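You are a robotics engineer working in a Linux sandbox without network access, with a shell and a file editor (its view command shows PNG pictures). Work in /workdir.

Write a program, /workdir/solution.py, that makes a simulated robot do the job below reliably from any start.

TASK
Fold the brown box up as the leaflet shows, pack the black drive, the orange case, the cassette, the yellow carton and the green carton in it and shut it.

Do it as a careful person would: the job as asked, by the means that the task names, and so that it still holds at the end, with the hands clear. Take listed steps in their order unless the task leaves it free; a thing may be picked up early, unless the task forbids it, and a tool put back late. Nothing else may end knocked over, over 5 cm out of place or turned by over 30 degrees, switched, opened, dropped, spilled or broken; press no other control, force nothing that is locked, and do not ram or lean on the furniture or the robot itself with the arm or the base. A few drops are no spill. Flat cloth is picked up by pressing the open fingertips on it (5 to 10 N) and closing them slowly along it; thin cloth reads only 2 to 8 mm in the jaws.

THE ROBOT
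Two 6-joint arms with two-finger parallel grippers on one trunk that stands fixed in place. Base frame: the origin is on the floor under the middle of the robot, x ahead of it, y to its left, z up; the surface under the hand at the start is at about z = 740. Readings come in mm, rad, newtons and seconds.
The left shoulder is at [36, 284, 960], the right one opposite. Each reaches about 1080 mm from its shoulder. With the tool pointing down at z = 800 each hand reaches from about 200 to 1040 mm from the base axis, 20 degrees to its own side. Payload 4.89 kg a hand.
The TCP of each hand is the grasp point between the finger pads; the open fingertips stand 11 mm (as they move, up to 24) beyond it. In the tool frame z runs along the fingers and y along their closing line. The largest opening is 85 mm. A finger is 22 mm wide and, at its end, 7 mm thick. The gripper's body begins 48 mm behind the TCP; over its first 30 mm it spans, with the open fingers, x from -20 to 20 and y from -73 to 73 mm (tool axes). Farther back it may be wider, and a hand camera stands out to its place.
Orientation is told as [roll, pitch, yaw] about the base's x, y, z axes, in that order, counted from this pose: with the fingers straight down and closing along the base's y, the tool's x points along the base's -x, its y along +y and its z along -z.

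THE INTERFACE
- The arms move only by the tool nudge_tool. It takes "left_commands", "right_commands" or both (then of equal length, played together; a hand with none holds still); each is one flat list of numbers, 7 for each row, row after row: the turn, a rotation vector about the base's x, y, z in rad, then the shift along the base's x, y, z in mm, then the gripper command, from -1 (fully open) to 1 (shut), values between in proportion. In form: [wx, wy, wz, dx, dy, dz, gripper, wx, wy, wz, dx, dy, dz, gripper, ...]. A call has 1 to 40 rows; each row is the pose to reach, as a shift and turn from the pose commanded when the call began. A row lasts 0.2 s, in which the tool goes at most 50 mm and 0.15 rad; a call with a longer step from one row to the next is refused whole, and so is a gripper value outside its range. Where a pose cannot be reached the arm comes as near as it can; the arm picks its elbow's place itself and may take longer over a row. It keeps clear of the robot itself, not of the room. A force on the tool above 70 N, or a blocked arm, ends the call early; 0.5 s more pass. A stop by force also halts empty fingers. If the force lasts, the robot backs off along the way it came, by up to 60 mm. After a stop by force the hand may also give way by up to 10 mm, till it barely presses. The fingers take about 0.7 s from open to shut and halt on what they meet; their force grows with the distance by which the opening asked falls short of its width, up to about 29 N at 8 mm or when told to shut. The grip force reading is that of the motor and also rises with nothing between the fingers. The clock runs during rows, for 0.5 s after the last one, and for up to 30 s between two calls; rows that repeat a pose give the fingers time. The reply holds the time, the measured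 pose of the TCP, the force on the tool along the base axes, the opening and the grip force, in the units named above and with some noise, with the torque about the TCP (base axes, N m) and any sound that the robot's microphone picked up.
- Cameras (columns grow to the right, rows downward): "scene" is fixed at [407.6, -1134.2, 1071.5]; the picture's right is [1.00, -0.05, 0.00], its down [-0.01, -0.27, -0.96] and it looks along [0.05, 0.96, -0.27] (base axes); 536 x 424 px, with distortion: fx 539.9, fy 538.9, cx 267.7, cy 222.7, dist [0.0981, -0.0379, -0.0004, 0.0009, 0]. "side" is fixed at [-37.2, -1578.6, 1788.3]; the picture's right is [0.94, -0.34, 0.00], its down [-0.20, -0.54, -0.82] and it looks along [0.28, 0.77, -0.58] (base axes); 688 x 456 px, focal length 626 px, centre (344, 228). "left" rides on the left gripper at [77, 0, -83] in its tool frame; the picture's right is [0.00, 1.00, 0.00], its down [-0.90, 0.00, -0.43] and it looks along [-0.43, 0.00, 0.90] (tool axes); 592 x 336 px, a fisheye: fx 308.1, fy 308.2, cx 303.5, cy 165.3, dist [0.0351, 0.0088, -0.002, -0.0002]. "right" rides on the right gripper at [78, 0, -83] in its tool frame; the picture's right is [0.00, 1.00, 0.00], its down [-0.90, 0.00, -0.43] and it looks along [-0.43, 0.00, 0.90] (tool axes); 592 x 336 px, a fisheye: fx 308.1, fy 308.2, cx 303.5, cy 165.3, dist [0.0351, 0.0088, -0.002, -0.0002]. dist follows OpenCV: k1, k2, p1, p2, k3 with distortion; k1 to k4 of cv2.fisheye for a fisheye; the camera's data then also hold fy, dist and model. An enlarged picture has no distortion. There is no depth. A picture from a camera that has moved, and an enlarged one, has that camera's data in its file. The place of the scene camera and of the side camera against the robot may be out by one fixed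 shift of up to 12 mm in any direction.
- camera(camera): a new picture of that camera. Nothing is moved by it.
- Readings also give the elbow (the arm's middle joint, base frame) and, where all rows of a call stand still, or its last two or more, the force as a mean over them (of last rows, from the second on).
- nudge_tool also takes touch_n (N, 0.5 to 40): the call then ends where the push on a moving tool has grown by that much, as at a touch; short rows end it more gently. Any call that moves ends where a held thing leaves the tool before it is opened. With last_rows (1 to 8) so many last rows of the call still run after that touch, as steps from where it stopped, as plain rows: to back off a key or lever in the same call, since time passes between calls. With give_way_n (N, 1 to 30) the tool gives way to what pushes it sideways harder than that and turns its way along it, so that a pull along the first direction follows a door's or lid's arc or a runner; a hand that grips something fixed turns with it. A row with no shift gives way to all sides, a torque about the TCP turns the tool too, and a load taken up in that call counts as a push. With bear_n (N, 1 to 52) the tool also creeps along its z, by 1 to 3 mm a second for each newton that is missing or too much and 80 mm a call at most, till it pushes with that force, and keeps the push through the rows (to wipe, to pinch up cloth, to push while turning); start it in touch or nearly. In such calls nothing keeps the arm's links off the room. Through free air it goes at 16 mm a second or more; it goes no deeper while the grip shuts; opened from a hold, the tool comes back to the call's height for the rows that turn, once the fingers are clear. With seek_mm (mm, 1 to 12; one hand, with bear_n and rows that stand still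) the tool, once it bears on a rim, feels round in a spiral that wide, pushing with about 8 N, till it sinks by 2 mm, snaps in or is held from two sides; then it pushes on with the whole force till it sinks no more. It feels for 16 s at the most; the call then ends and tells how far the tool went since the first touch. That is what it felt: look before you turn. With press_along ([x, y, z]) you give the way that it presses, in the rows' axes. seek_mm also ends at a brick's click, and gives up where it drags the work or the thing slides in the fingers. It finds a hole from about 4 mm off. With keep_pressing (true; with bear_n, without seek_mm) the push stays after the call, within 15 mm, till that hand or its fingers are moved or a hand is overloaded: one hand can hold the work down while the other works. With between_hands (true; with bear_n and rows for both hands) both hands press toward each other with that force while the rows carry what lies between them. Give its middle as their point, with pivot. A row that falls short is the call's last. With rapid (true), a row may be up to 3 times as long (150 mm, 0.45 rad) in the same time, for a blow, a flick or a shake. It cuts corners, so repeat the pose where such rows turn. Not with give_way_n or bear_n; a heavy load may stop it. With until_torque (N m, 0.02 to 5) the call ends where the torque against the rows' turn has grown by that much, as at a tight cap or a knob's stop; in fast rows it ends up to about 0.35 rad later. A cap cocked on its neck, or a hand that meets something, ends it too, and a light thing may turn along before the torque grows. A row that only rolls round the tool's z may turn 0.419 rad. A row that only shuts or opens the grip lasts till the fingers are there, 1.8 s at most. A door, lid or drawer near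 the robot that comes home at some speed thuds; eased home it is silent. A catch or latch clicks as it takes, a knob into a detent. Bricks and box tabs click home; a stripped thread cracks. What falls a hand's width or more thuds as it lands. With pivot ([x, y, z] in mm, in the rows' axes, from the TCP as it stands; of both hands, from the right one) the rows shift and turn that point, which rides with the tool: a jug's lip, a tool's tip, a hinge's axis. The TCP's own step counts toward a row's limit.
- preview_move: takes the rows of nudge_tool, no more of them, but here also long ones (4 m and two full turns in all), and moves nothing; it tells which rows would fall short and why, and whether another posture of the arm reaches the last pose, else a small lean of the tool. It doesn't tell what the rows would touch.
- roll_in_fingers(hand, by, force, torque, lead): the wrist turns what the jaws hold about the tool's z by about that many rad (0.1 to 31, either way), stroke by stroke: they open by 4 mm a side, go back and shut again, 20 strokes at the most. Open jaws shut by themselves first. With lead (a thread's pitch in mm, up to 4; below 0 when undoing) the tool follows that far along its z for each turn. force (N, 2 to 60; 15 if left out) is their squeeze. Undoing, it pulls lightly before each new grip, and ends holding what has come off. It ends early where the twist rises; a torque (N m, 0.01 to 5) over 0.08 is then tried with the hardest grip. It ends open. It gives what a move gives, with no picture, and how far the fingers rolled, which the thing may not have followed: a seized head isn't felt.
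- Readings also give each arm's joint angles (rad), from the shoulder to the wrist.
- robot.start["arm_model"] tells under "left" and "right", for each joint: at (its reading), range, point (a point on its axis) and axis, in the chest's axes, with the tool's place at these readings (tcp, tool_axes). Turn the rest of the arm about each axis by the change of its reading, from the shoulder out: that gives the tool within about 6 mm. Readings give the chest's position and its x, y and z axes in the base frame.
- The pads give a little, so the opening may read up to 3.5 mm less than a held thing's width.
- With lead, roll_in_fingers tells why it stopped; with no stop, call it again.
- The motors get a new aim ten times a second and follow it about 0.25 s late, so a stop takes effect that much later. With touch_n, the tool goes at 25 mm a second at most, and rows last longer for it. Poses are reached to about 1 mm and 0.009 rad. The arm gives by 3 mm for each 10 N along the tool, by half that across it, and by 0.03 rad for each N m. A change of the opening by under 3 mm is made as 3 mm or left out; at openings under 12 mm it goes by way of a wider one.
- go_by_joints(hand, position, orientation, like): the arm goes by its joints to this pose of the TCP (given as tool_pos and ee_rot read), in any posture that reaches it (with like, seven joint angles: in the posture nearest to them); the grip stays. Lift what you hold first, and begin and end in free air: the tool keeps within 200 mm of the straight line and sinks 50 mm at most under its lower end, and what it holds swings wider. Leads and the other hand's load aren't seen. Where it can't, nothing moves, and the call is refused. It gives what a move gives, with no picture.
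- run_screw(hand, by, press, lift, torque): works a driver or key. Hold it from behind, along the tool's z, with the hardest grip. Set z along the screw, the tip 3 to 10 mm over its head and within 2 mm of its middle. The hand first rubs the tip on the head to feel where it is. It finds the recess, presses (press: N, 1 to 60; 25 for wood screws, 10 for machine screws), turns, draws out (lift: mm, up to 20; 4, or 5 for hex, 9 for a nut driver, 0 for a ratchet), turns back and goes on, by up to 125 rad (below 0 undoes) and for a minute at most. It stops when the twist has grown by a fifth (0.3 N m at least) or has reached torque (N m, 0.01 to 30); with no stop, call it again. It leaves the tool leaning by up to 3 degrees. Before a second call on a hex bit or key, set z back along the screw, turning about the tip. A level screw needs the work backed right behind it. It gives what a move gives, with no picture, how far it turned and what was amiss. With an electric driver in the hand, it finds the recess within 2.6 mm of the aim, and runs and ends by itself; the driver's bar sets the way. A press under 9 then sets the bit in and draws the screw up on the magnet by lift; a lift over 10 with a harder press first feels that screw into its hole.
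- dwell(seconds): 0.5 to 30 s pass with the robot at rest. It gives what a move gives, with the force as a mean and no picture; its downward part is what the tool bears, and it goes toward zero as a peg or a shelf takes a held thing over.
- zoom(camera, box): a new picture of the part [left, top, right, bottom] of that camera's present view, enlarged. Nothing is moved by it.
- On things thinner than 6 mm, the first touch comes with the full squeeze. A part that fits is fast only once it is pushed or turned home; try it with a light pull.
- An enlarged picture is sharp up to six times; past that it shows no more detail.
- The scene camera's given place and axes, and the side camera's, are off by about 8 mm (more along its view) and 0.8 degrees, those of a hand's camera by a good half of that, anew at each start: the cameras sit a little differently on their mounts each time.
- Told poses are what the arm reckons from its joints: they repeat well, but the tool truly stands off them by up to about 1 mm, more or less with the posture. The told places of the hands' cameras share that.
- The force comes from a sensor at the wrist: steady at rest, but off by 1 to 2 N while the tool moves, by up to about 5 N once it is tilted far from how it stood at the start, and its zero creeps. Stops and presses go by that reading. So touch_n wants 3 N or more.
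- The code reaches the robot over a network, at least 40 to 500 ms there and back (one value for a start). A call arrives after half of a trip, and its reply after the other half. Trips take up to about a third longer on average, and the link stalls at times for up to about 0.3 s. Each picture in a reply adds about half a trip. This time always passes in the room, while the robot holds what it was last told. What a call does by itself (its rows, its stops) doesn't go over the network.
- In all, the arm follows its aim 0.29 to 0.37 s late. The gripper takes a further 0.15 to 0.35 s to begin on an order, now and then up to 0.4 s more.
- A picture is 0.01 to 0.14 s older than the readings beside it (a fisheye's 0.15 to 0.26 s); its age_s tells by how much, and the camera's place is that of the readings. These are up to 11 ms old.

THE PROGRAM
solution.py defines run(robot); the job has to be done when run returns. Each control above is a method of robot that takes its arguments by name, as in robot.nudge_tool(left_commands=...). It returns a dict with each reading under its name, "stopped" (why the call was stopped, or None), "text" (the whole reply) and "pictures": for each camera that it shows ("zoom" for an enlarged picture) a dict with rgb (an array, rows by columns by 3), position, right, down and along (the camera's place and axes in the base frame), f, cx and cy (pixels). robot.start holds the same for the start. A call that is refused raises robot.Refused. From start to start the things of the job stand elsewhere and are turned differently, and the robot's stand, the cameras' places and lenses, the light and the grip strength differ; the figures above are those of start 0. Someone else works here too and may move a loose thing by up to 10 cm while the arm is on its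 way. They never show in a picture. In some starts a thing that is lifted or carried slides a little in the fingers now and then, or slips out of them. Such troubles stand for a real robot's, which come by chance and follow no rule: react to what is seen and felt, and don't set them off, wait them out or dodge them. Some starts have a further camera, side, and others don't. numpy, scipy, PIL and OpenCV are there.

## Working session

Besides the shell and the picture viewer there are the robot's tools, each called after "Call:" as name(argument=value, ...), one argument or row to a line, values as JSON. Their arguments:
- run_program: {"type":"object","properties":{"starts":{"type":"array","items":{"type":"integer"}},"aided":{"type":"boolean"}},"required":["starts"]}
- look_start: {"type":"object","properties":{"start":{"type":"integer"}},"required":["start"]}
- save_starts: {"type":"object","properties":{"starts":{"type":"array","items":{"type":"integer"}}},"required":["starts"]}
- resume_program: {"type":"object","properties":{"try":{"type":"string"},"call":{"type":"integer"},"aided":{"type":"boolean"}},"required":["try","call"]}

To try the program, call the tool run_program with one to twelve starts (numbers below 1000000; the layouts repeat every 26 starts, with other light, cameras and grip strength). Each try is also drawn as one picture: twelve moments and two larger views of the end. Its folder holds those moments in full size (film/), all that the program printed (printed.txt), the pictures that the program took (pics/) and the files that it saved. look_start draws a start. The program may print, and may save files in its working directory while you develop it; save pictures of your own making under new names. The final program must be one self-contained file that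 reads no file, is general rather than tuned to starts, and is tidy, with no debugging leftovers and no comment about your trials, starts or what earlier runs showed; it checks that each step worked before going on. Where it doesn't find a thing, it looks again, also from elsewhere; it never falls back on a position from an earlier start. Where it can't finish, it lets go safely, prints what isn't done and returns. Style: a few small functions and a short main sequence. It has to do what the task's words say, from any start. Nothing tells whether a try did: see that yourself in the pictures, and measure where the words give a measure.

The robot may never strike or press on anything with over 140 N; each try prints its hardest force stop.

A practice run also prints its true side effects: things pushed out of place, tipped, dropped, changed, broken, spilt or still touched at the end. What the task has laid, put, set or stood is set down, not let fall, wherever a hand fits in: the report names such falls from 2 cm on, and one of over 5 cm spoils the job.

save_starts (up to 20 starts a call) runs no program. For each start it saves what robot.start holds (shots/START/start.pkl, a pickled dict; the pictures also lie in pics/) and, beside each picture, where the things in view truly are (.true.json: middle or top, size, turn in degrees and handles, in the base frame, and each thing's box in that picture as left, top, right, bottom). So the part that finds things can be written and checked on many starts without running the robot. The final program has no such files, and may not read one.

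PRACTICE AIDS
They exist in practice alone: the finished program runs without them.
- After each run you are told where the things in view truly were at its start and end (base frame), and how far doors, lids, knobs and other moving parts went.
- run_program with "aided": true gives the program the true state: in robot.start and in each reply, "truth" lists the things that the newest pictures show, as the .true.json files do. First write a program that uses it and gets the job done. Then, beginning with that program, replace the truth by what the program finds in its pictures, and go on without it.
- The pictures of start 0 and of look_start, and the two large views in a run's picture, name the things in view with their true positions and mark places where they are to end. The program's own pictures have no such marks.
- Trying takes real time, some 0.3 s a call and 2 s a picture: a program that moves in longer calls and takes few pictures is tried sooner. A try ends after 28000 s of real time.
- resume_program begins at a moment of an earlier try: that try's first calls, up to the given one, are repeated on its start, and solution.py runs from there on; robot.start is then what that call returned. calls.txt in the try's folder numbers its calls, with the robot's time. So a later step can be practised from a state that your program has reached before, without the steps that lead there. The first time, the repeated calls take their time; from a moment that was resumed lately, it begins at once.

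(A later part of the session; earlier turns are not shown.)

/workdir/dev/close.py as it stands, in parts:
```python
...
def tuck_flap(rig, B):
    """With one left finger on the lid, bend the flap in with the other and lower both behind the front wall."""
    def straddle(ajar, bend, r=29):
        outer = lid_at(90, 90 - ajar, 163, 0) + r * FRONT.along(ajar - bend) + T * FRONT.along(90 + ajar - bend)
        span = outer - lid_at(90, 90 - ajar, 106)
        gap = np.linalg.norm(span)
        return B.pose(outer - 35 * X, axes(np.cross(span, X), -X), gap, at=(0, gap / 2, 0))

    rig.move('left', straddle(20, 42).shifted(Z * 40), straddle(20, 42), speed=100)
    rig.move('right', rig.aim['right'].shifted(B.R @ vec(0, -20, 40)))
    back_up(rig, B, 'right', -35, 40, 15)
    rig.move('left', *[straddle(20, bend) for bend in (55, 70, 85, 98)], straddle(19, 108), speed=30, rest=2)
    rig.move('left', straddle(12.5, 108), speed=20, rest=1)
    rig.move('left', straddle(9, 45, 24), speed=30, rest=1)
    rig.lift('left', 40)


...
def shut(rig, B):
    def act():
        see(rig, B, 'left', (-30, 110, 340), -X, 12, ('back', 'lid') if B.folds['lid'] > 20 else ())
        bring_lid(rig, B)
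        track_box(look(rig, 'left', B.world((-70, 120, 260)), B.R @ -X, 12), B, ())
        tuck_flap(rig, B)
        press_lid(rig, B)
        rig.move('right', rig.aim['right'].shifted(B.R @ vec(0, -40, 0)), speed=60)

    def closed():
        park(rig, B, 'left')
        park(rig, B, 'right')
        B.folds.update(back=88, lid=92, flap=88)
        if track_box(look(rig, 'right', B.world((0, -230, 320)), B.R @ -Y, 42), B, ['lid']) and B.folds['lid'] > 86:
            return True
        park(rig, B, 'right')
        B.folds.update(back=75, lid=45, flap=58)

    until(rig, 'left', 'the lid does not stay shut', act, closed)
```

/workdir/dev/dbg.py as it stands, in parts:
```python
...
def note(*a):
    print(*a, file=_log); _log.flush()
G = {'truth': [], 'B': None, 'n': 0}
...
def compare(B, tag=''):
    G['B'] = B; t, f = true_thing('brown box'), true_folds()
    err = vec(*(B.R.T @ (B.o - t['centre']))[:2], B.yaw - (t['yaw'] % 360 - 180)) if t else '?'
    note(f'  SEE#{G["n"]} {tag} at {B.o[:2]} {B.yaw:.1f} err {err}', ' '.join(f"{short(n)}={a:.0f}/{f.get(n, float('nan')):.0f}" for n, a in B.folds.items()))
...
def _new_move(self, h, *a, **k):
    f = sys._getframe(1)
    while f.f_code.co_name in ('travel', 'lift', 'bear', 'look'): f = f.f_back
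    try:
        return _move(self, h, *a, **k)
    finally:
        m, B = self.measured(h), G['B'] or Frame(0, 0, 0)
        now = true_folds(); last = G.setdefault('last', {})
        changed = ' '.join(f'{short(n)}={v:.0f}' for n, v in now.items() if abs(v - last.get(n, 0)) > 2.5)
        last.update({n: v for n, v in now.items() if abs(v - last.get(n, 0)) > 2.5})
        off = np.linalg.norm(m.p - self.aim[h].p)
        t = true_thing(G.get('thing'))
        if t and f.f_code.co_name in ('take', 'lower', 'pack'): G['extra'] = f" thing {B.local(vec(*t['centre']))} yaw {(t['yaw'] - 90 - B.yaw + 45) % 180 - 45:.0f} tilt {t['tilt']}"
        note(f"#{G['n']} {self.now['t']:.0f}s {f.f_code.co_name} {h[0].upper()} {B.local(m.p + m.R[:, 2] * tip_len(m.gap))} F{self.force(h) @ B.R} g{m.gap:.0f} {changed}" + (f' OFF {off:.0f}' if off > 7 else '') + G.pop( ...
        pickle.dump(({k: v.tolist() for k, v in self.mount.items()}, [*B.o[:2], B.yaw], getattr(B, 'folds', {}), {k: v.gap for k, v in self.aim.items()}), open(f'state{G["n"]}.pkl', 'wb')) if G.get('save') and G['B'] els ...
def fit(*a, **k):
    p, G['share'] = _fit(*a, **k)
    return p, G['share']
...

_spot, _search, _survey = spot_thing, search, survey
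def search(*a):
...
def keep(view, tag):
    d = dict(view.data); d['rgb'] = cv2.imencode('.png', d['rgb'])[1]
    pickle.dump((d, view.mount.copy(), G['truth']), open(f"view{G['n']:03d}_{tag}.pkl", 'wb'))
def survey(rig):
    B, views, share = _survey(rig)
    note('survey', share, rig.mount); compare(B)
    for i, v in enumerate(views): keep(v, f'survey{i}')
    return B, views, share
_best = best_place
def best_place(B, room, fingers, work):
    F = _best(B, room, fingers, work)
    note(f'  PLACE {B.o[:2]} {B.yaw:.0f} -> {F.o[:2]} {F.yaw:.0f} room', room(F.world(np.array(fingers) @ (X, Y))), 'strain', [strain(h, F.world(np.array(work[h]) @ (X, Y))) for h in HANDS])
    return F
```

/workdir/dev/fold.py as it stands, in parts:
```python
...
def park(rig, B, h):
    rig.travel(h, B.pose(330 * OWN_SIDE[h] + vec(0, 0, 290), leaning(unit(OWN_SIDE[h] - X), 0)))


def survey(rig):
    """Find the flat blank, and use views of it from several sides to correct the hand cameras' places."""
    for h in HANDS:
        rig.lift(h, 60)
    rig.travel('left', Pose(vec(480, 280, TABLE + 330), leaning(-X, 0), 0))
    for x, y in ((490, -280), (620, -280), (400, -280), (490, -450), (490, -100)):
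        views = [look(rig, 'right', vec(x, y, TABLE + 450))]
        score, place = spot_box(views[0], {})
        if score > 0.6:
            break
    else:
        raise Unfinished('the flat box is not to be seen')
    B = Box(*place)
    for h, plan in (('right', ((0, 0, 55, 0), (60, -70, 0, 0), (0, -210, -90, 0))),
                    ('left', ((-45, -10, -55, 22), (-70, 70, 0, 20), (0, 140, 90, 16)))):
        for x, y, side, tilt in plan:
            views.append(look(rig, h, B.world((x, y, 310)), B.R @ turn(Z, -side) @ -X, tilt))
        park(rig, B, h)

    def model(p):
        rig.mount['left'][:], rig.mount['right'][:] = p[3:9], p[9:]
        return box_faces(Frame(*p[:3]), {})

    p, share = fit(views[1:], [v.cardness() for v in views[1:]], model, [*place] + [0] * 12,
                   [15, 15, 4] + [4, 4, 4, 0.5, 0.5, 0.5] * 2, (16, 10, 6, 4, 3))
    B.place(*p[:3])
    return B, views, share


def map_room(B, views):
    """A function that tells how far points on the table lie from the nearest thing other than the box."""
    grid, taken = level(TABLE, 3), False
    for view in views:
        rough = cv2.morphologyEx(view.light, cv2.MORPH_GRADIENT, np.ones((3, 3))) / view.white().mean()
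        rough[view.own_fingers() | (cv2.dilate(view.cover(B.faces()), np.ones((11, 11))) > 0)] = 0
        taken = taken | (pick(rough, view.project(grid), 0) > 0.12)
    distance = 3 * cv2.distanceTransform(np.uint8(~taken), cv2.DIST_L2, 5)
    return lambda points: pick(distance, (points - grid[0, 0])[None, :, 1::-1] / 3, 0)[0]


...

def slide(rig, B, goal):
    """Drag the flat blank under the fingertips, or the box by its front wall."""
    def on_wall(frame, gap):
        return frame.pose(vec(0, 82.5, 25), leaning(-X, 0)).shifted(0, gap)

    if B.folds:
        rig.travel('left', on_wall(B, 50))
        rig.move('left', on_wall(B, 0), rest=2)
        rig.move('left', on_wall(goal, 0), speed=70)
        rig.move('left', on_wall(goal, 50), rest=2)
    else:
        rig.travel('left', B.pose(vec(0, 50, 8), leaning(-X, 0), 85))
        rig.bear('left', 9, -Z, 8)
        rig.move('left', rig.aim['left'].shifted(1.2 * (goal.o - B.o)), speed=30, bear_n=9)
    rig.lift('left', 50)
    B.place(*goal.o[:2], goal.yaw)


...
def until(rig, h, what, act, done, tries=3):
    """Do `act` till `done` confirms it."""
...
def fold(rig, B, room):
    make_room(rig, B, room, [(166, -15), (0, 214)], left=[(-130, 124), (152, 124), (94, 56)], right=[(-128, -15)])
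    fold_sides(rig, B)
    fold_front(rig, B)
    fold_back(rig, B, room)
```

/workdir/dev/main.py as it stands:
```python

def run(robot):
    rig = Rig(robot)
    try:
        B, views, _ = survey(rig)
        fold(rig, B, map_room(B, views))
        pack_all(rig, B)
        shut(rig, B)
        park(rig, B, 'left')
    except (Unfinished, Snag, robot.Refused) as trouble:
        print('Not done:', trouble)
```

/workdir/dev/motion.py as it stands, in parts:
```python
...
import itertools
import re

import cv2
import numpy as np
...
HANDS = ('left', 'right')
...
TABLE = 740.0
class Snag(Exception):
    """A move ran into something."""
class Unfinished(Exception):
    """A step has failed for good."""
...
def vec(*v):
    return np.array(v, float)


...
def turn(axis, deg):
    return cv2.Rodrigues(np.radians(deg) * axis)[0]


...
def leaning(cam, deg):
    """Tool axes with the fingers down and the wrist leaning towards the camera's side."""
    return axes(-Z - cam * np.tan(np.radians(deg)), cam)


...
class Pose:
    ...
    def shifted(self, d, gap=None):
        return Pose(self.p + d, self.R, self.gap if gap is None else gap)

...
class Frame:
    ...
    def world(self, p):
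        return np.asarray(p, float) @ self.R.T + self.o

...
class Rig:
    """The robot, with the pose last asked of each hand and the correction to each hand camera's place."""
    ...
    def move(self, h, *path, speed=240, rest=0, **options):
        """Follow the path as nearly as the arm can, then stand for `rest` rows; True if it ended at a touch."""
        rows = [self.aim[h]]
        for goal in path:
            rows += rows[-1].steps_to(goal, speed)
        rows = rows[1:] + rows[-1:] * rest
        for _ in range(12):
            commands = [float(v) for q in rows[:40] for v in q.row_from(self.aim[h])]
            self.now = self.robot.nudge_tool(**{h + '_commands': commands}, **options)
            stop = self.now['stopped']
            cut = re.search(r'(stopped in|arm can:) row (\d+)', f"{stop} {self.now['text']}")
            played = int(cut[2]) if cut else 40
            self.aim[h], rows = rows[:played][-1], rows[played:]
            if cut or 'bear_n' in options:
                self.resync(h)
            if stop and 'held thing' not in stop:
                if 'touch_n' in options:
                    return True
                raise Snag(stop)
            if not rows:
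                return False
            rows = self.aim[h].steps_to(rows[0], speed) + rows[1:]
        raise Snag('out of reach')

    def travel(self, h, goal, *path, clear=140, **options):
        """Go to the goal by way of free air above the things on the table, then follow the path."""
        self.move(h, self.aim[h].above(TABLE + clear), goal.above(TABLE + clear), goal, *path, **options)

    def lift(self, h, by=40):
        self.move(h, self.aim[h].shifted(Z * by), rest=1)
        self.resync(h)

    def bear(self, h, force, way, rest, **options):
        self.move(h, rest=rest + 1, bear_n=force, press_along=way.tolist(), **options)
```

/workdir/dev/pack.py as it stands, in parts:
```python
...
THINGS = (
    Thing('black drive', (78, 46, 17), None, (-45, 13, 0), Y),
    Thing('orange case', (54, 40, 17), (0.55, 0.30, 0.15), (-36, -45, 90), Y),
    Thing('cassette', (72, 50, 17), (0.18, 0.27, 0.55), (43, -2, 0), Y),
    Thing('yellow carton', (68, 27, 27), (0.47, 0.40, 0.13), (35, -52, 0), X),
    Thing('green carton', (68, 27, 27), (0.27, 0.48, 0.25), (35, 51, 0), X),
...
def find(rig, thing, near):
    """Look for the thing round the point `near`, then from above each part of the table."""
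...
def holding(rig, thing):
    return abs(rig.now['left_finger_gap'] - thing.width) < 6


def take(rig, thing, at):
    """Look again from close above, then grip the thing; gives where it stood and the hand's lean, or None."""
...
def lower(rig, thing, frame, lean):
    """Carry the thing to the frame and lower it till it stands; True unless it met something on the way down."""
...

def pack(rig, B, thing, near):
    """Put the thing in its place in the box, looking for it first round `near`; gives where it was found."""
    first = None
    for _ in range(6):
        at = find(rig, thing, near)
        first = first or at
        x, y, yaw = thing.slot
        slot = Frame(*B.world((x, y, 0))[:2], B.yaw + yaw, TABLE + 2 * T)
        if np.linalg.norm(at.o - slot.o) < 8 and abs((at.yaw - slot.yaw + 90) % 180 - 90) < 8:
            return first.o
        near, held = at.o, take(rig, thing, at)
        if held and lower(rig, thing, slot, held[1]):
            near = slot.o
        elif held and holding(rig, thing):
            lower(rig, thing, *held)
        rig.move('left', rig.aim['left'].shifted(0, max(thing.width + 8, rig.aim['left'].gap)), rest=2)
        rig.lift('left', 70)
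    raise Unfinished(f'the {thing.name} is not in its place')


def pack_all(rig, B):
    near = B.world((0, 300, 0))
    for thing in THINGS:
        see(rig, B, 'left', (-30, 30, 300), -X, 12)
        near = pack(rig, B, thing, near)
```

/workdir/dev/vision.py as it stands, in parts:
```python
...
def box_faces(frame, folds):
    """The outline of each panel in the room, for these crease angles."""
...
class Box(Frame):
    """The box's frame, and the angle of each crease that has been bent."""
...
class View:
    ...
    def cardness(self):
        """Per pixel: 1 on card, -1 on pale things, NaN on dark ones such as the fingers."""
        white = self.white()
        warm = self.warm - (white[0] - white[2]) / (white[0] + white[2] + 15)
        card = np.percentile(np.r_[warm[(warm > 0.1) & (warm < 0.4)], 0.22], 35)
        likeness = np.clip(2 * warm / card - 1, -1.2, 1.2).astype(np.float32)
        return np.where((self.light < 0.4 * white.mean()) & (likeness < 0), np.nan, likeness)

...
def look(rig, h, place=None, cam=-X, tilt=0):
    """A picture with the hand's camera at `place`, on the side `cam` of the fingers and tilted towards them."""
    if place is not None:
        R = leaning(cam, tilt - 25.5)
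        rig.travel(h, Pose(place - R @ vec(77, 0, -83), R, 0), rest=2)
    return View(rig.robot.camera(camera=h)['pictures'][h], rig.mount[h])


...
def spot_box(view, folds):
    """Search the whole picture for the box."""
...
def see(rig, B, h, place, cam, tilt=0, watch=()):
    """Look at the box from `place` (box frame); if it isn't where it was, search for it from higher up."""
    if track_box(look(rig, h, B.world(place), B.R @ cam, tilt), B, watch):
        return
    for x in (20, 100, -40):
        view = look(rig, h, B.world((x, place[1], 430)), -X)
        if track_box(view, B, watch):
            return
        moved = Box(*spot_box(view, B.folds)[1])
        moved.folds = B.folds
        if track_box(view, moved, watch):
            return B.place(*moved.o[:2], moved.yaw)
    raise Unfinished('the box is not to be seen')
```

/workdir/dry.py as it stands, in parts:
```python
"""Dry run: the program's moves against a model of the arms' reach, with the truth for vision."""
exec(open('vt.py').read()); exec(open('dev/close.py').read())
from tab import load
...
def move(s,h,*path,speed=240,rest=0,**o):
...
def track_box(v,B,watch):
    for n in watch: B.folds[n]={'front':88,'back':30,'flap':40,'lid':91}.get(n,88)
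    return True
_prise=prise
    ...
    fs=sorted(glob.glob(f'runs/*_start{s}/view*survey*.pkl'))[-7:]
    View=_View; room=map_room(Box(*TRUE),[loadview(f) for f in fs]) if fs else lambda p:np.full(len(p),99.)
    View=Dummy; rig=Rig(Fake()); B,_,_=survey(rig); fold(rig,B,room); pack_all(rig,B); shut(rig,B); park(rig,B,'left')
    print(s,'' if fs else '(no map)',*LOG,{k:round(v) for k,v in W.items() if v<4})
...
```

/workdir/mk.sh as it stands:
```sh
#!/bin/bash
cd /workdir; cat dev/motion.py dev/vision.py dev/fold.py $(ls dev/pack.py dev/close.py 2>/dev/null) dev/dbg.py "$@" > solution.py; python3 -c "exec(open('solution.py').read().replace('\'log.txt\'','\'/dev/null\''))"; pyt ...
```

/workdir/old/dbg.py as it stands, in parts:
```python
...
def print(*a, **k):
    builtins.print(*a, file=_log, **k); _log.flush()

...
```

```bash
cd /workdir; python3 - <<'E'
def sub(f,a,b):
    s=open(f).read(); assert s.count(a)==1,(f,a,s.count(a)); open(f,'w').write(s.replace(a,b))
sub('dev/motion.py','import re\n','import re\nfrom contextlib import suppress\n')
sub('dev/motion.py',"raise Snag('out of reach')","raise Snag('a place is out of reach')")
sub('dev/motion.py',"""press_along=way.tolist(), **options)
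""","""press_along=way.tolist(), **options)

    def let_go(self, h):
        \"\"\"Open the fingers a little and lift them; what they hold in the air is first lowered till it stands.\"\"\"
        gap, height = self.now[h + '_finger_gap'], self.aim[h].p[2] - TABLE
        if gap > self.aim[h].gap + 5 and height > 45:
            self.move(h, self.aim[h].shifted(Z * (22 - height)), speed=25, touch_n=5)
        self.move(h, self.aim[h].shifted(0, min(85, gap + 8)), rest=2)
        self.lift(h, 70)
""")
sub('dev/vision.py',"""        rig.travel(h, Pose(place - R @ vec(77, 0, -83), R, 0), rest=2)
""","""        with suppress(Snag):
            rig.travel(h, Pose(place - R @ vec(77, 0, -83), R, 0), rest=2)
""")
sub('dev/vision.py',"""    for x in (20, 100, -40):
        view = look(rig, h, B.world((x, place[1], 430)), -X)
""","""    for x in (-100, -20, -170):
        view = look(rig, h, B.world((x, place[1], 400)), -X, 20)
""")
s=open('dev/fold.py').read()
a=s.index('def survey'); b=s.index('def map_room')
s=s[:a]+'''def calibrate(rig, B):
    """Look at the blank from several sides to correct its frame and the cameras' places; the views, if they agree."""
    views = []
    for h, plan in (('right', ((0, 0, 55, 0), (60, -70, 0, 0), (0, -210, -90, 0))),
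                    ('left', ((-45, -10, -55, 22), (-70, 70, 0, 20), (0, 140, 90, 16)))):
        for x, y, side, tilt in plan:
            views.append(look(rig, h, B.world((x, y, 310)), B.R @ turn(Z, -side) @ -X, tilt))
        park(rig, B, h)

    def model(p):
        rig.mount['left'][:], rig.mount['right'][:] = p[3:9], p[9:]
        return box_faces(Frame(*p[:3]), {})

    p, share = fit(views, [v.cardness() for v in views], model, [*B.o[:2], B.yaw] + [0] * 12,
                   [15, 15, 4] + [4, 4, 4, 0.5, 0.5, 0.5] * 2, (16, 10, 6, 4, 3))
    B.place(*p[:3])
    model(p * (share > 0.85))
    return views if share > 0.85 else None


'''+s[b:]
a=s.index('def best_place')
s=s[:a]+'''def survey(rig):
    """Find the flat blank; gives it, and the map of the free room round it."""
    for h in HANDS:
        rig.lift(h, 60)
    rig.travel('left', Pose(vec(480, 280, TABLE + 330), leaning(-X, 0), 0))
    for x, y in ((490, -280), (620, -280), (400, -280), (490, -450), (490, -100)):
        view = look(rig, 'right', vec(x, y, TABLE + 450))
        score, place = spot_box(view, {})
        B = Box(*place)
        views = score > 0.6 and calibrate(rig, B)
        if views:
            return B, map_room(B, [view, *views])
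    raise Unfinished('the flat box is not to be seen')


'''+s[a:]
open('dev/fold.py','w').write(s)
sub('dev/fold.py',"""        rig.move('left', on_wall(goal, 50), rest=2)
""","""        rig.move('left', on_wall(goal, 40))
""")
sub('dev/fold.py',"""    rig.lift('left', 50)
    B.place(*goal.o[:2], goal.yaw)
""","""    B.place(*goal.o[:2], goal.yaw)
""")
sub('dev/fold.py',"""        slide(rig, B, goal)
        see(""","""        with suppress(Snag):
            slide(rig, B, goal)
        rig.let_go('left')
        see(""")
sub('dev/fold.py',"""            rig.lift(h, 60)
        if done():""","""            rig.let_go(h)
        if done():""")
s=open('dev/pack.py').read()
a=s.index('def pack(')
s=s[:a]+'''def pack(rig, B, thing, near):
    """Put the thing in its place in the box, looking for it first round `near`; gives where it was found."""
    see(rig, B, 'left', (-30, 30, 300), -X, 12)
    x, y, yaw = thing.slot
    slot, first = Frame(*B.world((x, y, 0))[:2], B.yaw + yaw, TABLE + 2 * T), None
    for _ in range(6):
        at = find(rig, thing, near)
        first, near = first or at, at.o
        if np.linalg.norm(at.o - slot.o) < 8 and abs((at.yaw - slot.yaw + 90) % 180 - 90) < 8:
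            return first.o
        with suppress(Snag):
            held = take(rig, thing, at)
            if held and lower(rig, thing, slot, held[1]):
                near = slot.o
            elif held and holding(rig, thing):
                lower(rig, thing, *held)
        rig.let_go('left')
    raise Unfinished(f'the {thing.name} is not in its place')
'''
open('dev/pack.py','w').write(s)
sub('dev/close.py',"""straddle(19, 108), speed=30, rest=2)
    rig.move('left', straddle(12.5, 108)""","""straddle(19, 113), speed=30, rest=2)
    rig.move('left', straddle(12.5, 111)""")
sub('dev/close.py',"""    until(rig, 'left', 'the lid does not stay shut', act, closed)
""","""    until(rig, 'left', 'the lid does not stay shut', act, closed)
""")
open('dev/main.py','w').write('''

def run(robot):
    rig = Rig(robot)
    to_do = ['fold the box', *(f'pack the {thing.name}' for thing in THINGS), 'shut the box']
    try:
        B, room = survey(rig)
        fold(rig, B, room)
        to_do.pop(0)
        near = B.world((0, 300, 0))
        for thing in THINGS:
            near = pack(rig, B, thing, near)
            to_do.pop(0)
        shut(rig, B)
    except (Unfinished, Snag, robot.Refused) as trouble:
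        print(f'Stopped: {trouble}. Not done:', ', '.join(to_do))
        for h in HANDS:
            with suppress(Snag, robot.Refused):
                rig.let_go(h)
                rig.lift(h, 100)
''')
s=open('dev/dbg.py').read()
a=s.index('def survey'); b=s.index('_best = ')
s=s[:a]+'''_map = map_room
def map_room(B, views):
    note('survey', G['share'], G['rig'].mount); compare(B)
    for i, v in enumerate(views): keep(v, f'survey{i}')
    return _map(B, views)
'''+s[b:]
s=s.replace("_spot, _search, _survey = spot_thing, search, survey","_spot, _search = spot_thing, search").replace("('travel', 'lift', 'bear', 'look')","('travel', 'lift', 'bear', 'look', 'let_go')")
open('dev/dbg.py','w').write(s)
sub('dry.py',"B,_,_=survey(rig); fold(rig,B,room); pack_all(rig,B); shut(rig,B); park(rig,B,'left')","B,_=survey(rig); fold(rig,B,room); [pack(rig,B,th,B.world((0,300,0))) for th in THINGS]; shut(rig,B)")
sub('dry.py',"View=_View; room=map_room(","View=_View; room=_map(")
sub('dry.py',"ims=[]\n","ims=[]; _map=map_room; map_room=lambda *a:None\n")
sub('dry.py',"    for n in watch: B.folds[n]={'front':88,'back':30,'flap':40,'lid':91}.get(n,88)\n    return True","    for n in watch: B.folds[n]={'front':88,'back':30,'flap':40,'lid':91}.get(n,88)\n    return True")
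E
./mk.sh dev/main.py; time python3 dry.py 0 6 8 17 25 24 2>&1 | cut -c1-300
```

```text
0  [416,-279,-23 o14 f36 s0] [494,-221,-29 o36 f41 s0] [521,-206,-13 o10 f38 s0] {}
6  [463,-257,-34 o25 f76 s0] [502,-238,-31 o62 f79 s0] [538,-232,-18 o114 f82 s0] {}
8  [605,-164,9 o9 f16 s0] [590,-160,6 o35 f17 s0] [590,-160,6 o72 f69 s0] {}
17  [441,-282,19 o8 f21 s15] [498,-243,0 o34 f15 s1] [498,-243,0 o74 f79 s0] {'prise/travel:r:near': 4, 'prise:r:near': 3, 'push_over:r:near': 1}
25  [588,-209,18 o7 f40 s0] [579,-211,14 o19 f15 s0] [579,-211,14 o49 f73 s3] {}
24  [403,-224,-25 o33 f105 s0] [475,-185,-24 o55 f68 s1] [508,-182,-10 o41 f79 s0] {}
real	0m7.746s
user	0m7.577s
sys	0m0.271s
```

Call:
run_program(
  starts=[27,28,29,30,31,33,34,35,36,37,38,39],
  aided=true,
)

```text
start 27: the program ran to its end; ended at 819 s after 330 calls; force stops 0; side effects: none; picture: runs/031_start27/film.png
truly, at the start (base frame, mm): brown box middle [431.0, -177.0, 741.0], turned 172.0 degrees; black drive middle [468.0, 167.0, 752.0], turned -89.0 degrees; brown box inside top [431.0, -179.0, 743.0], turned 172.0 degrees; orange case middle [477.0, 84.0, 752.0], turned -97.0 degrees; cassette middle [327.0, 95.0, 752.0], turned -90.0 degrees; yellow carton middle [331.0, 177.0, 757.0], turned -96.0 degrees; green carton middle [404.0, 109.0, 757.0], turned 0.0 degrees; brown box left side middle [552.0, -194.0, 741.0], turned to 0.0 degrees (shut 90.0, open 0.0); brown box left front ear middle [567.0, -83.0, 741.0], turned to -0.0 degrees (shut 90.0, open 0.0); blue audio plug middle [641.0, 348.0, 751.0], turned 90.0 degrees; red audio plug middle [641.0, 304.0, 751.0], turned 90.0 degrees; red audio plug middle [691.0, 328.0, 751.0], turned 90.0 degrees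; green audio plug middle [691.0, 284.0, 751.0], turned 90.0 degrees; blue audio plug middle [691.0, 372.0, 751.0], turned 90.0 degrees; yellow audio plug middle [641.0, 392.0, 751.0], turned 90.0 degrees; green audio plug middle [641.0, 260.0, 751.0], turned 90.0 degrees
truly, at the end (base frame, mm): brown box middle [490.0, -165.0, 741.0], turned 176.0 degrees; black drive middle [448.0, -151.0, 751.0], turned -93.0 degrees; brown box inside top [490.0, -167.0, 743.0], turned 176.0 degrees; orange case middle [451.0, -210.0, 751.0], turned 177.0 degrees; cassette middle [534.0, -170.0, 751.0], turned -93.0 degrees; yellow carton middle [522.0, -219.0, 756.0], turned -93.0 degrees; green carton middle [527.0, -117.0, 756.0], turned -93.0 degrees; brown box back wall middle [485.0, -253.0, 767.0], turned to 87.5 degrees (shut 90.0, open 0.0); brown box lid middle [490.0, -172.0, 793.0], turned to 92.4 degrees (shut 90.0, open 0.0); brown box left back ear middle [553.0, -253.0, 767.0], turned to 89.4 degrees (shut 90.0, open 0.0); brown box right back ear middle [417.0, -244.0, 767.0], turned to 89.4 degrees (shut 90.0, open 0.0); brown box left lid wing middle [582.0, -175.0, 773.0], turned to 90.2 degrees (shut 90.0, open 0.0); brown box right lid wing middle [398.0, -163.0, 773.0], turned to 90.1 degrees (shut 90.0, open 0.0); brown box left side middle [587.0, -171.0, 767.0], turned to 89.6 degrees (shut 90.0, open 0.0); brown box right side middle [394.0, -159.0, 767.0], turned to 89.6 degrees (shut 90.0, open 0.0); box leaflet middle [714.0, -366.0, 873.0], turned -107.0 degrees
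truly, parts that move: brown box left side turns from 90 (shut) to 0 (open) degrees: 0 at the start, 0 to 155.4 on the way, 89.6 at the end; brown box left front ear turns from 90 (shut) to 0 (open) degrees: -0 at the start, -60.2 to 151.3 on the way, 89.6 at the end; brown box front wall turns from 90 (shut) to 0 (open) degrees: -0 at the start, -0.1 to 90.5 on the way, 89.4 at the end; brown box wall top turns from 90 (shut) to 0 (open) degrees: -0 at the start, -0 to 95 on the way, 88.2 at the end; brown box left back ear turns from 90 (shut) to 0 (open) degrees: 0 at the start, -60.2 to 149.8 on the way, 89.4 at the end; brown box inner wall turns from 90 (shut) to 0 (open) degrees: -0 at the start, -0 to 152.8 on the way, 91.2 at the end; brown box back wall turns from 90 (shut) to 0 (open) degrees: -0 at the start, -1 to 90.5 on the way, 87.5 at the end; brown box right side turns from 90 (shut) to 0 (open) degrees: 0 at the start, 0 to 153 on the way, 89.6 at the end

start 28: the program ran to its end; ended at 747 s after 317 calls; force stops 0; side effects: none; picture: runs/031_start28/film.png
truly, at the start (base frame, mm): brown box middle [421.0, -126.0, 741.0], turned 160.0 degrees; black drive middle [448.0, 240.0, 752.0], turned -87.0 degrees; brown box inside top [421.0, -128.0, 743.0], turned 160.0 degrees; orange case middle [460.0, 158.0, 752.0], turned -95.0 degrees; cassette middle [310.0, 162.0, 752.0], turned -88.0 degrees; yellow carton middle [310.0, 245.0, 757.0], turned -94.0 degrees; green carton middle [386.0, 180.0, 757.0], turned 2.0 degrees; red audio lead middle [561.0, 368.0, 746.0]; green audio lead middle [561.0, 324.0, 746.0]; blue audio lead middle [561.0, 412.0, 746.0]; audio lead tray middle [600.0, 388.0, 745.0],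 turned -90.0 degrees; yellow audio lead middle [561.0, 456.0, 746.0]; red audio plug middle [641.0, 354.0, 751.0], turned 90.0 degrees; green audio plug middle [641.0, 310.0, 751.0], turned 90.0 degrees; blue audio plug middle [641.0, 398.0, 751.0], turned 90.0 degrees; yellow audio plug middle [641.0, 442.0, 751.0], turned 90.0 degrees
truly, at the end (base frame, mm): brown box middle [466.0, -100.0, 741.0], turned 179.0 degrees; black drive middle [422.0, -87.0, 751.0], turned -91.0 degrees; brown box inside top [466.0, -102.0, 743.0], turned 179.0 degrees; orange case middle [429.0, -146.0, 751.0], turned 179.0 degrees; cassette middle [509.0, -104.0, 751.0], turned -91.0 degrees; yellow carton middle [500.0, -155.0, 756.0], turned -91.0 degrees; green carton middle [502.0, -51.0, 756.0], turned -91.0 degrees; brown box back wall middle [464.0, -188.0, 767.0], turned to 87.5 degrees (shut 90.0, open 0.0); brown box lid middle [466.0, -107.0, 793.0], turned to 92.4 degrees (shut 90.0, open 0.0); brown box right back ear middle [396.0, -182.0, 767.0], turned to 89.4 degrees (shut 90.0, open 0.0); brown box left back ear middle [533.0, -185.0, 767.0], turned to 89.4 degrees (shut 90.0, open 0.0); brown box right lid wing middle [374.0, -102.0, 773.0], turned to 89.2 degrees (shut 90.0, open 0.0); brown box left lid wing middle [557.0, -106.0, 773.0], turned to 92.0 degrees (shut 90.0, open 0.0); brown box right side middle [370.0, -98.0, 767.0], turned to 89.6 degrees (shut 90.0, open 0.0); brown box left side middle [563.0, -102.0, 767.0], turned to 89.6 degrees (shut 90.0, open 0.0); box leaflet middle [678.0, -341.0, 873.0], turned -88.0 degrees
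truly, parts that move: brown box left front ear turns from 90 (shut) to 0 (open) degrees: -0 at the start, -62.3 to 150.9 on the way, 89.6 at the end; brown box left side turns from 90 (shut) to 0 (open) degrees: 0 at the start, 0 to 156 on the way, 89.6 at the end; brown box front wall turns from 90 (shut) to 0 (open) degrees: -0 at the start, -0.1 to 90.5 on the way, 89.4 at the end; brown box left back ear turns from 90 (shut) to 0 (open) degrees: 0 at the start, -62.3 to 150.3 on the way, 89.4 at the end; brown box left lid wing turns from 90 (shut) to 0 (open) degrees: 0 at the start, 0 to 159.6 on the way, 92 at the end; brown box back wall turns from 90 (shut) to 0 (open) degrees: -0 at the start, -1.5 to 90.5 on the way, 87.5 at the end; brown box right side turns from 90 (shut) to 0 (open) degrees: 0 at the start, 0 to 151.9 on the way, 89.6 at the end; brown box right back ear turns from 90 (shut) to 0 (open) degrees: 0 at the start, -48.1 to 153.4 on the way, 89.4 at the end

start 29: the program ran to its end; ended at 663 s after 301 calls; force stops 0; side effects: none; picture: runs/031_start29/film.png
truly, at the start (base frame, mm): brown box middle [439.0, -144.0, 741.0], turned -177.0 degrees; black drive middle [448.0, 240.0, 752.0], turned -87.0 degrees; brown box inside top [439.0, -146.0, 743.0], turned -177.0 degrees; orange case middle [460.0, 158.0, 752.0], turned -95.0 degrees; cassette middle [310.0, 162.0, 752.0], turned -88.0 degrees; yellow carton middle [310.0, 245.0, 757.0], turned -94.0 degrees; green carton middle [386.0, 180.0, 757.0], turned 2.0 degrees; red audio lead middle [561.0, 368.0, 746.0]; green audio lead middle [561.0, 324.0, 746.0]; box leaflet middle [756.0, -350.0, 873.0], turned -105.0 degrees; blue audio lead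 middle [561.0, 412.0, 746.0]; audio lead tray middle [600.0, 388.0, 745.0], turned -90.0 degrees; red audio plug middle [641.0, 354.0, 751.0], turned 90.0 degrees; blue audio plug middle [641.0, 398.0, 751.0], turned 90.0 degrees; yellow audio lead middle [561.0, 456.0, 746.0]; green audio plug middle [641.0, 310.0, 751.0], turned 90.0 degrees
truly, at the end (base frame, mm): brown box middle [461.0, -141.0, 741.0], turned -177.0 degrees; black drive middle [417.0, -131.0, 751.0], turned -86.0 degrees; brown box inside top [461.0, -142.0, 743.0], turned -177.0 degrees; orange case middle [429.0, -189.0, 751.0], turned -176.0 degrees; cassette middle [505.0, -141.0, 751.0], turned -86.0 degrees; yellow carton middle [500.0, -190.0, 756.0], turned -86.0 degrees; green carton middle [493.0, -88.0, 756.0], turned -87.0 degrees; brown box back wall middle [466.0, -228.0, 767.0], turned to 87.5 degrees (shut 90.0, open 0.0); brown box lid middle [461.0, -148.0, 793.0], turned to 92.4 degrees (shut 90.0, open 0.0); brown box right back ear middle [398.0, -228.0, 767.0], turned to 89.4 degrees (shut 90.0, open 0.0); brown box left back ear middle [534.0, -220.0, 767.0], turned to 89.4 degrees (shut 90.0, open 0.0); brown box right lid wing middle [369.0, -150.0, 773.0], turned to 89.7 degrees (shut 90.0, open 0.0); brown box left lid wing middle [553.0, -139.0, 773.0], turned to 90.0 degrees (shut 90.0, open 0.0); brown box right side middle [364.0, -146.0, 767.0], turned to 89.6 degrees (shut 90.0, open 0.0); brown box left side middle [557.0, -135.0, 767.0], turned to 89.6 degrees (shut 90.0, open 0.0); brown box wall top middle [456.0, -57.0, 793.0], turned to 90.4 degrees (shut 90.0, open 0.0)
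truly, parts that move: brown box left back ear turns from 90 (shut) to 0 (open) degrees: 0 at the start, -46.8 to 152.5 on the way, 89.4 at the end; brown box left side turns from 90 (shut) to 0 (open) degrees: 0 at the start, 0 to 151.6 on the way, 89.6 at the end; brown box back wall turns from 90 (shut) to 0 (open) degrees: -0 at the start, -1.7 to 90.5 on the way, 87.5 at the end; brown box left lid wing turns from 90 (shut) to 0 (open) degrees: 0 at the start, 0 to 156.1 on the way, 90 at the end; brown box lid turns from 90 (shut) to 0 (open) degrees: 0 at the start, -0.5 to 92.4 on the way, 92.4 at the end; brown box right side turns from 90 (shut) to 0 (open) degrees: 0 at the start, 0 to 153.8 on the way, 89.6 at the end; brown box front wall turns from 90 (shut) to 0 (open) degrees: -0 at the start, -0.1 to 90.5 on the way, 89.5 at the end; brown box right back ear turns from 90 (shut) to 0 (open) degrees: 0 at the start, -54.9 to 149.8 on the way, 89.4 at the end

start 30: the program ran to its end; ended at 729 s after 328 calls; force stops 0; side effects: none; picture: runs/031_start30/film.png
truly, at the start (base frame, mm): brown box middle [349.0, -161.0, 741.0], turned -170.0 degrees; black drive middle [366.0, 150.0, 752.0], turned 174.0 degrees; brown box inside top [349.0, -162.0, 743.0], turned -170.0 degrees; orange case middle [283.0, 152.0, 752.0], turned 166.0 degrees; cassette middle [311.0, 299.0, 752.0], turned 173.0 degrees; yellow carton middle [393.0, 286.0, 757.0], turned 167.0 degrees; green carton middle [317.0, 221.0, 757.0], turned -97.0 degrees; yellow audio lead middle [561.0, 406.0, 746.0]; brown box left front ear middle [451.0, -29.0, 741.0], turned to -0.0 degrees (shut 90.0, open 0.0); brown box left side middle [469.0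, -140.0, 741.0], turned to 0.0 degrees (shut 90.0, open 0.0); blue audio lead middle [561.0, 362.0, 746.0]; red audio lead middle [561.0, 318.0, 746.0]; yellow audio plug middle [641.0, 392.0, 751.0], turned 90.0 degrees; audio lead tray middle [600.0, 338.0, 745.0], turned -90.0 degrees; blue audio plug middle [641.0, 348.0, 751.0], turned 90.0 degrees; brown box left back ear middle [488.0, -251.0, 741.0], turned to 0.0 degrees (shut 90.0, open 0.0)
truly, at the end (base frame, mm): brown box middle [455.0, -100.0, 741.0], turned -178.0 degrees; black drive middle [411.0, -89.0, 751.0], turned -88.0 degrees; brown box inside top [455.0, -102.0, 743.0], turned -178.0 degrees; orange case middle [421.0, -148.0, 751.0], turned -178.0 degrees; cassette middle [498.0, -101.0, 751.0], turned -88.0 degrees; yellow carton middle [492.0, -151.0, 756.0], turned 92.0 degrees; green carton middle [487.0, -47.0, 756.0], turned -88.0 degrees; brown box back wall middle [458.0, -188.0, 767.0], turned to 87.5 degrees (shut 90.0, open 0.0); brown box lid middle [455.0, -108.0, 792.0], turned to 92.8 degrees (shut 90.0, open 0.0); brown box right back ear middle [390.0, -186.0, 767.0], turned to 89.4 degrees (shut 90.0, open 0.0); brown box left back ear middle [526.0, -181.0, 767.0], turned to 89.4 degrees (shut 90.0, open 0.0); brown box right lid wing middle [363.0, -108.0, 772.0], turned to 89.3 degrees (shut 90.0, open 0.0); brown box left lid wing middle [546.0, -101.0, 772.0], turned to 91.8 degrees (shut 90.0, open 0.0); brown box right side middle [358.0, -104.0, 767.0], turned to 89.5 degrees (shut 90.0, open 0.0); brown box left side middle [551.0, -97.0, 767.0], turned to 89.6 degrees (shut 90.0, open 0.0); brown box wall top middle [452.0, -17.0, 793.0], turned to 87.3 degrees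 (shut 90.0, open 0.0)
truly, parts that move: brown box left front ear turns from 90 (shut) to 0 (open) degrees: -0 at the start, -56.1 to 150.4 on the way, 89.6 at the end; brown box left side turns from 90 (shut) to 0 (open) degrees: 0 at the start, 0 to 154.2 on the way, 89.6 at the end; brown box left back ear turns from 90 (shut) to 0 (open) degrees: 0 at the start, -56.1 to 150 on the way, 89.4 at the end; brown box front wall turns from 90 (shut) to 0 (open) degrees: -0 at the start, -0.1 to 90.5 on the way, 89.5 at the end; brown box wall top turns from 90 (shut) to 0 (open) degrees: -0 at the start, -0 to 94.7 on the way, 87.3 at the end; brown box inner wall turns from 90 (shut) to 0 (open) degrees: -0 at the start, -0 to 153.5 on the way, 92.2 at the end; brown box left lid wing turns from 90 (shut) to 0 (open) degrees: 0 at the start, 0 to 159.5 on the way, 91.8 at the end; brown box back wall turns from 90 (shut) to 0 (open) degrees: -0 at the start, -1.1 to 90.5 on the way, 87.5 at the end

start 31: the program ran to its end; ended at 373 s after 174 calls; force stops 0; side effects: none; picture: runs/031_start31/film.png
truly, at the start (base frame, mm): brown box middle [468.0, -206.0, 741.0], turned 179.0 degrees; black drive middle [315.0, 40.0, 752.0], turned 94.0 degrees; brown box inside top [468.0, -208.0, 743.0], turned 179.0 degrees; orange case middle [301.0, 122.0, 752.0], turned 86.0 degrees; cassette middle [451.0, 122.0, 752.0], turned 93.0 degrees; yellow carton middle [454.0, 39.0, 757.0], turned 87.0 degrees; green carton middle [376.0, 102.0, 757.0], turned -177.0 degrees; brown box back wall middle [467.0, -318.0, 741.0], turned to -0.0 degrees (shut 90.0, open 0.0); green audio lead middle [611.0, 224.0, 746.0]; brown box left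 back ear middle [589.0, -319.0, 741.0], turned to 0.0 degrees (shut 90.0, open 0.0); red audio lead middle [611.0, 268.0, 746.0]; box leaflet middle [730.0, -435.0, 873.0], turned -105.0 degrees; blue audio lead middle [611.0, 312.0, 746.0]; brown box lid middle [466.0, -425.0, 741.0], turned to 0.0 degrees (shut 90.0, open 0.0); green audio plug middle [691.0, 210.0, 751.0], turned 90.0 degrees; brown box left lid wing middle [578.0, -430.0, 741.0], turned to 0.0 degrees (shut 90.0, open 0.0)
truly, at the end (base frame, mm): brown box middle [476.0, -185.0, 741.0], turned -179.0 degrees; black drive middle [318.0, 17.0, 752.0], turned 92.0 degrees; brown box inside top [476.0, -186.0, 743.0], turned -179.0 degrees; orange case middle [309.0, 101.0, 752.0], turned 84.0 degrees; cassette middle [458.0, 92.0, 752.0], turned 90.0 degrees; yellow carton middle [450.0, 12.0, 757.0], turned -157.0 degrees; green carton middle [382.0, 77.0, 757.0], turned -180.0 degrees; brown box inner wall middle [475.0, -95.0, 793.0], turned to 33.4 degrees (shut 90.0, open 0.0); brown box right back ear middle [369.0, -296.0, 766.0], turned to -21.4 degrees (shut 90.0, open 0.0); brown box wall top middle [475.0, -68.0, 784.0], turned to 79.3 degrees (shut 90.0, open 0.0); brown box left back ear middle [587.0, -293.0, 767.0], turned to -25.6 degrees (shut 90.0, open 0.0); brown box back wall middle [477.0, -297.0, 741.0], turned to -0.0 degrees (shut 90.0, open 0.0); brown box left front ear middle [543.0, -99.0, 768.0], turned to 86.7 degrees (shut 90.0, open 0.0); brown box lid middle [479.0, -404.0, 741.0], turned to 0.0 degrees (shut 90.0, open 0.0); brown box right side middle [379.0, -186.0, 767.0], turned to 87.3 degrees (shut 90.0, open 0.0); brown box front wall middle [475.0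, -82.0, 761.0], turned to 51.0 degrees (shut 90.0, open 0.0)
truly, parts that move: brown box back wall turns from 90 (shut) to 0 (open) degrees: -0 at the start, -0.1 to 0.3 on the way, -0 at the end; brown box left back ear turns from 90 (shut) to 0 (open) degrees: 0 at the start, -55.5 to 0 on the way, -25.6 at the end; brown box lid turns from 90 (shut) to 0 (open) degrees: 0 at the start, -0.2 to 0 on the way, 0 at the end; brown box left lid wing turns from 90 (shut) to 0 (open) degrees: 0 at the start, 0 to 0 on the way, 0 at the end; brown box left side turns from 90 (shut) to 0 (open) degrees: 0 at the start, 0 to 154 on the way, 88.3 at the end; brown box right back ear turns from 90 (shut) to 0 (open) degrees: 0 at the start, -47.8 to 0 on the way, -21.4 at the end; brown box right lid wing turns from 90 (shut) to 0 (open) degrees: 0 at the start, 0 to 0 on the way, 0 at the end; brown box right side turns from 90 (shut) to 0 (open) degrees: 0 at the start, 0 to 151.8 on the way, 87.3 at the end
Stopped: the front wall does not lock. Not done: fold the box, pack the black drive, pack the orange case, pack the cassette, pack the yellow carton, pack the green carton, shut the box

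start 33: the program ran to its end; ended at 760 s after 352 calls; force stops 0; side effects: none; picture: runs/031_start33/film.png
truly, at the start (base frame, mm): brown box middle [567.0, -146.0, 741.0], turned 175.0 degrees; black drive middle [492.0, 161.0, 752.0], turned 169.0 degrees; brown box inside top [567.0, -147.0, 743.0], turned 175.0 degrees; orange case middle [409.0, 170.0, 752.0], turned 161.0 degrees; cassette middle [451.0, 314.0, 752.0], turned 168.0 degrees; yellow carton middle [531.0, 294.0, 757.0], turned 162.0 degrees; green carton middle [449.0, 236.0, 757.0], turned -102.0 degrees; brown box front wall middle [577.0, -34.0, 741.0], turned to -0.0 degrees (shut 90.0, open 0.0); rushes tray middle [470.0, 237.0, 745.0], turned 166.0 degrees; brown box wall top middle [580.0, -5.0, 741.0], turned to -0.0 degrees (shut 90.0, open 0.0); brown box inner wall middle [582.0, 23.0, 741.0], turned to -0.0 degrees (shut 90.0, open 0.0); brown box right front ear middle [456.0, -23.0, 741.0], turned to -0.0 degrees (shut 90.0, open 0.0); brown box left front ear middle [699.0, -44.0, 741.0], turned to -0.0 degrees (shut 90.0, open 0.0); brown box right side middle [446.0, -135.0, 741.0], turned to 0.0 degrees (shut 90.0, open 0.0); brown box left side middle [689.0, -156.0, 741.0], turned to 0.0 degrees (shut 90.0, open 0.0); yellow audio lead middle [711.0, 406.0, 746.0]
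truly, at the end (base frame, mm): brown box middle [576.0, -147.0, 741.0], turned 174.0 degrees; black drive middle [534.0, -130.0, 751.0], turned -96.0 degrees; brown box inside top [576.0, -149.0, 743.0], turned 174.0 degrees; orange case middle [536.0, -189.0, 751.0], turned 174.0 degrees; cassette middle [620.0, -154.0, 751.0], turned -96.0 degrees; yellow carton middle [605.0, -203.0, 756.0], turned 84.0 degrees; green carton middle [616.0, -100.0, 756.0], turned -95.0 degrees; brown box back wall middle [568.0, -234.0, 767.0], turned to 87.5 degrees (shut 90.0, open 0.0); brown box lid middle [576.0, -154.0, 792.0], turned to 92.7 degrees (shut 90.0, open 0.0); brown box right back ear middle [500.0, -223.0, 767.0], turned to 89.4 degrees (shut 90.0, open 0.0); brown box left back ear middle [636.0, -237.0, 767.0], turned to 89.4 degrees (shut 90.0, open 0.0); brown box right lid wing middle [484.0, -142.0, 772.0], turned to 88.7 degrees (shut 90.0, open 0.0); brown box left lid wing middle [668.0, -160.0, 772.0], turned to 89.3 degrees (shut 90.0, open 0.0); brown box right side middle [480.0, -137.0, 767.0], turned to 89.6 degrees (shut 90.0, open 0.0); brown box left side middle [673.0, -157.0, 767.0], turned to 89.6 degrees (shut 90.0, open 0.0); brown box wall top middle [585.0, -64.0, 793.0], turned to 89.9 degrees (shut 90.0, open 0.0)
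truly, parts that move: brown box front wall turns from 90 (shut) to 0 (open) degrees: -0 at the start, -0.1 to 90.5 on the way, 89.5 at the end; brown box wall top turns from 90 (shut) to 0 (open) degrees: -0 at the start, -0 to 95 on the way, 89.9 at the end; brown box inner wall turns from 90 (shut) to 0 (open) degrees: -0 at the start, -0 to 154.7 on the way, 89.9 at the end; brown box right front ear turns from 90 (shut) to 0 (open) degrees: -0 at the start, -37.1 to 153.9 on the way, 89.6 at the end; brown box left front ear turns from 90 (shut) to 0 (open) degrees: -0 at the start, -51.6 to 151.5 on the way, 89.6 at the end; brown box right side turns from 90 (shut) to 0 (open) degrees: 0 at the start, 0 to 149 on the way, 89.6 at the end; brown box left side turns from 90 (shut) to 0 (open) degrees: 0 at the start, 0 to 152.9 on the way, 89.6 at the end; brown box back wall turns from 90 (shut) to 0 (open) degrees: -0 at the start, -1.1 to 90.5 on the way, 87.5 at the end

start 34: the program ran to its end; ended at 680 s after 310 calls; force stops 0; side effects: none; picture: runs/031_start34/film.png
truly, at the start (base frame, mm): brown box middle [605.0, -164.0, 741.0], turned -171.0 degrees; black drive middle [598.0, 232.0, 752.0], turned -88.0 degrees; brown box inside top [605.0, -165.0, 743.0], turned -171.0 degrees; orange case middle [609.0, 150.0, 752.0], turned -96.0 degrees; cassette middle [459.0, 157.0, 752.0], turned -89.0 degrees; yellow carton middle [460.0, 240.0, 757.0], turned -95.0 degrees; green carton middle [535.0, 173.0, 757.0], turned 1.0 degrees; red audio lead middle [711.0, 368.0, 746.0]; blue audio lead middle [711.0, 412.0, 746.0]; green audio lead middle [711.0, 324.0, 746.0]; yellow audio lead middle [711.0, 456.0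, 746.0]; rushes tray middle [529.0, 193.0, 745.0], turned -91.0 degrees; brown box back wall middle [622.0, -275.0, 741.0], turned to -0.0 degrees (shut 90.0, open 0.0); audio lead tray middle [750.0, 388.0, 745.0], turned -90.0 degrees; brown box left side middle [726.0, -145.0, 741.0], turned to 0.0 degrees (shut 90.0, open 0.0); brown box left back ear middle [742.0, -256.0, 741.0], turned to 0.0 degrees (shut 90.0, open 0.0)
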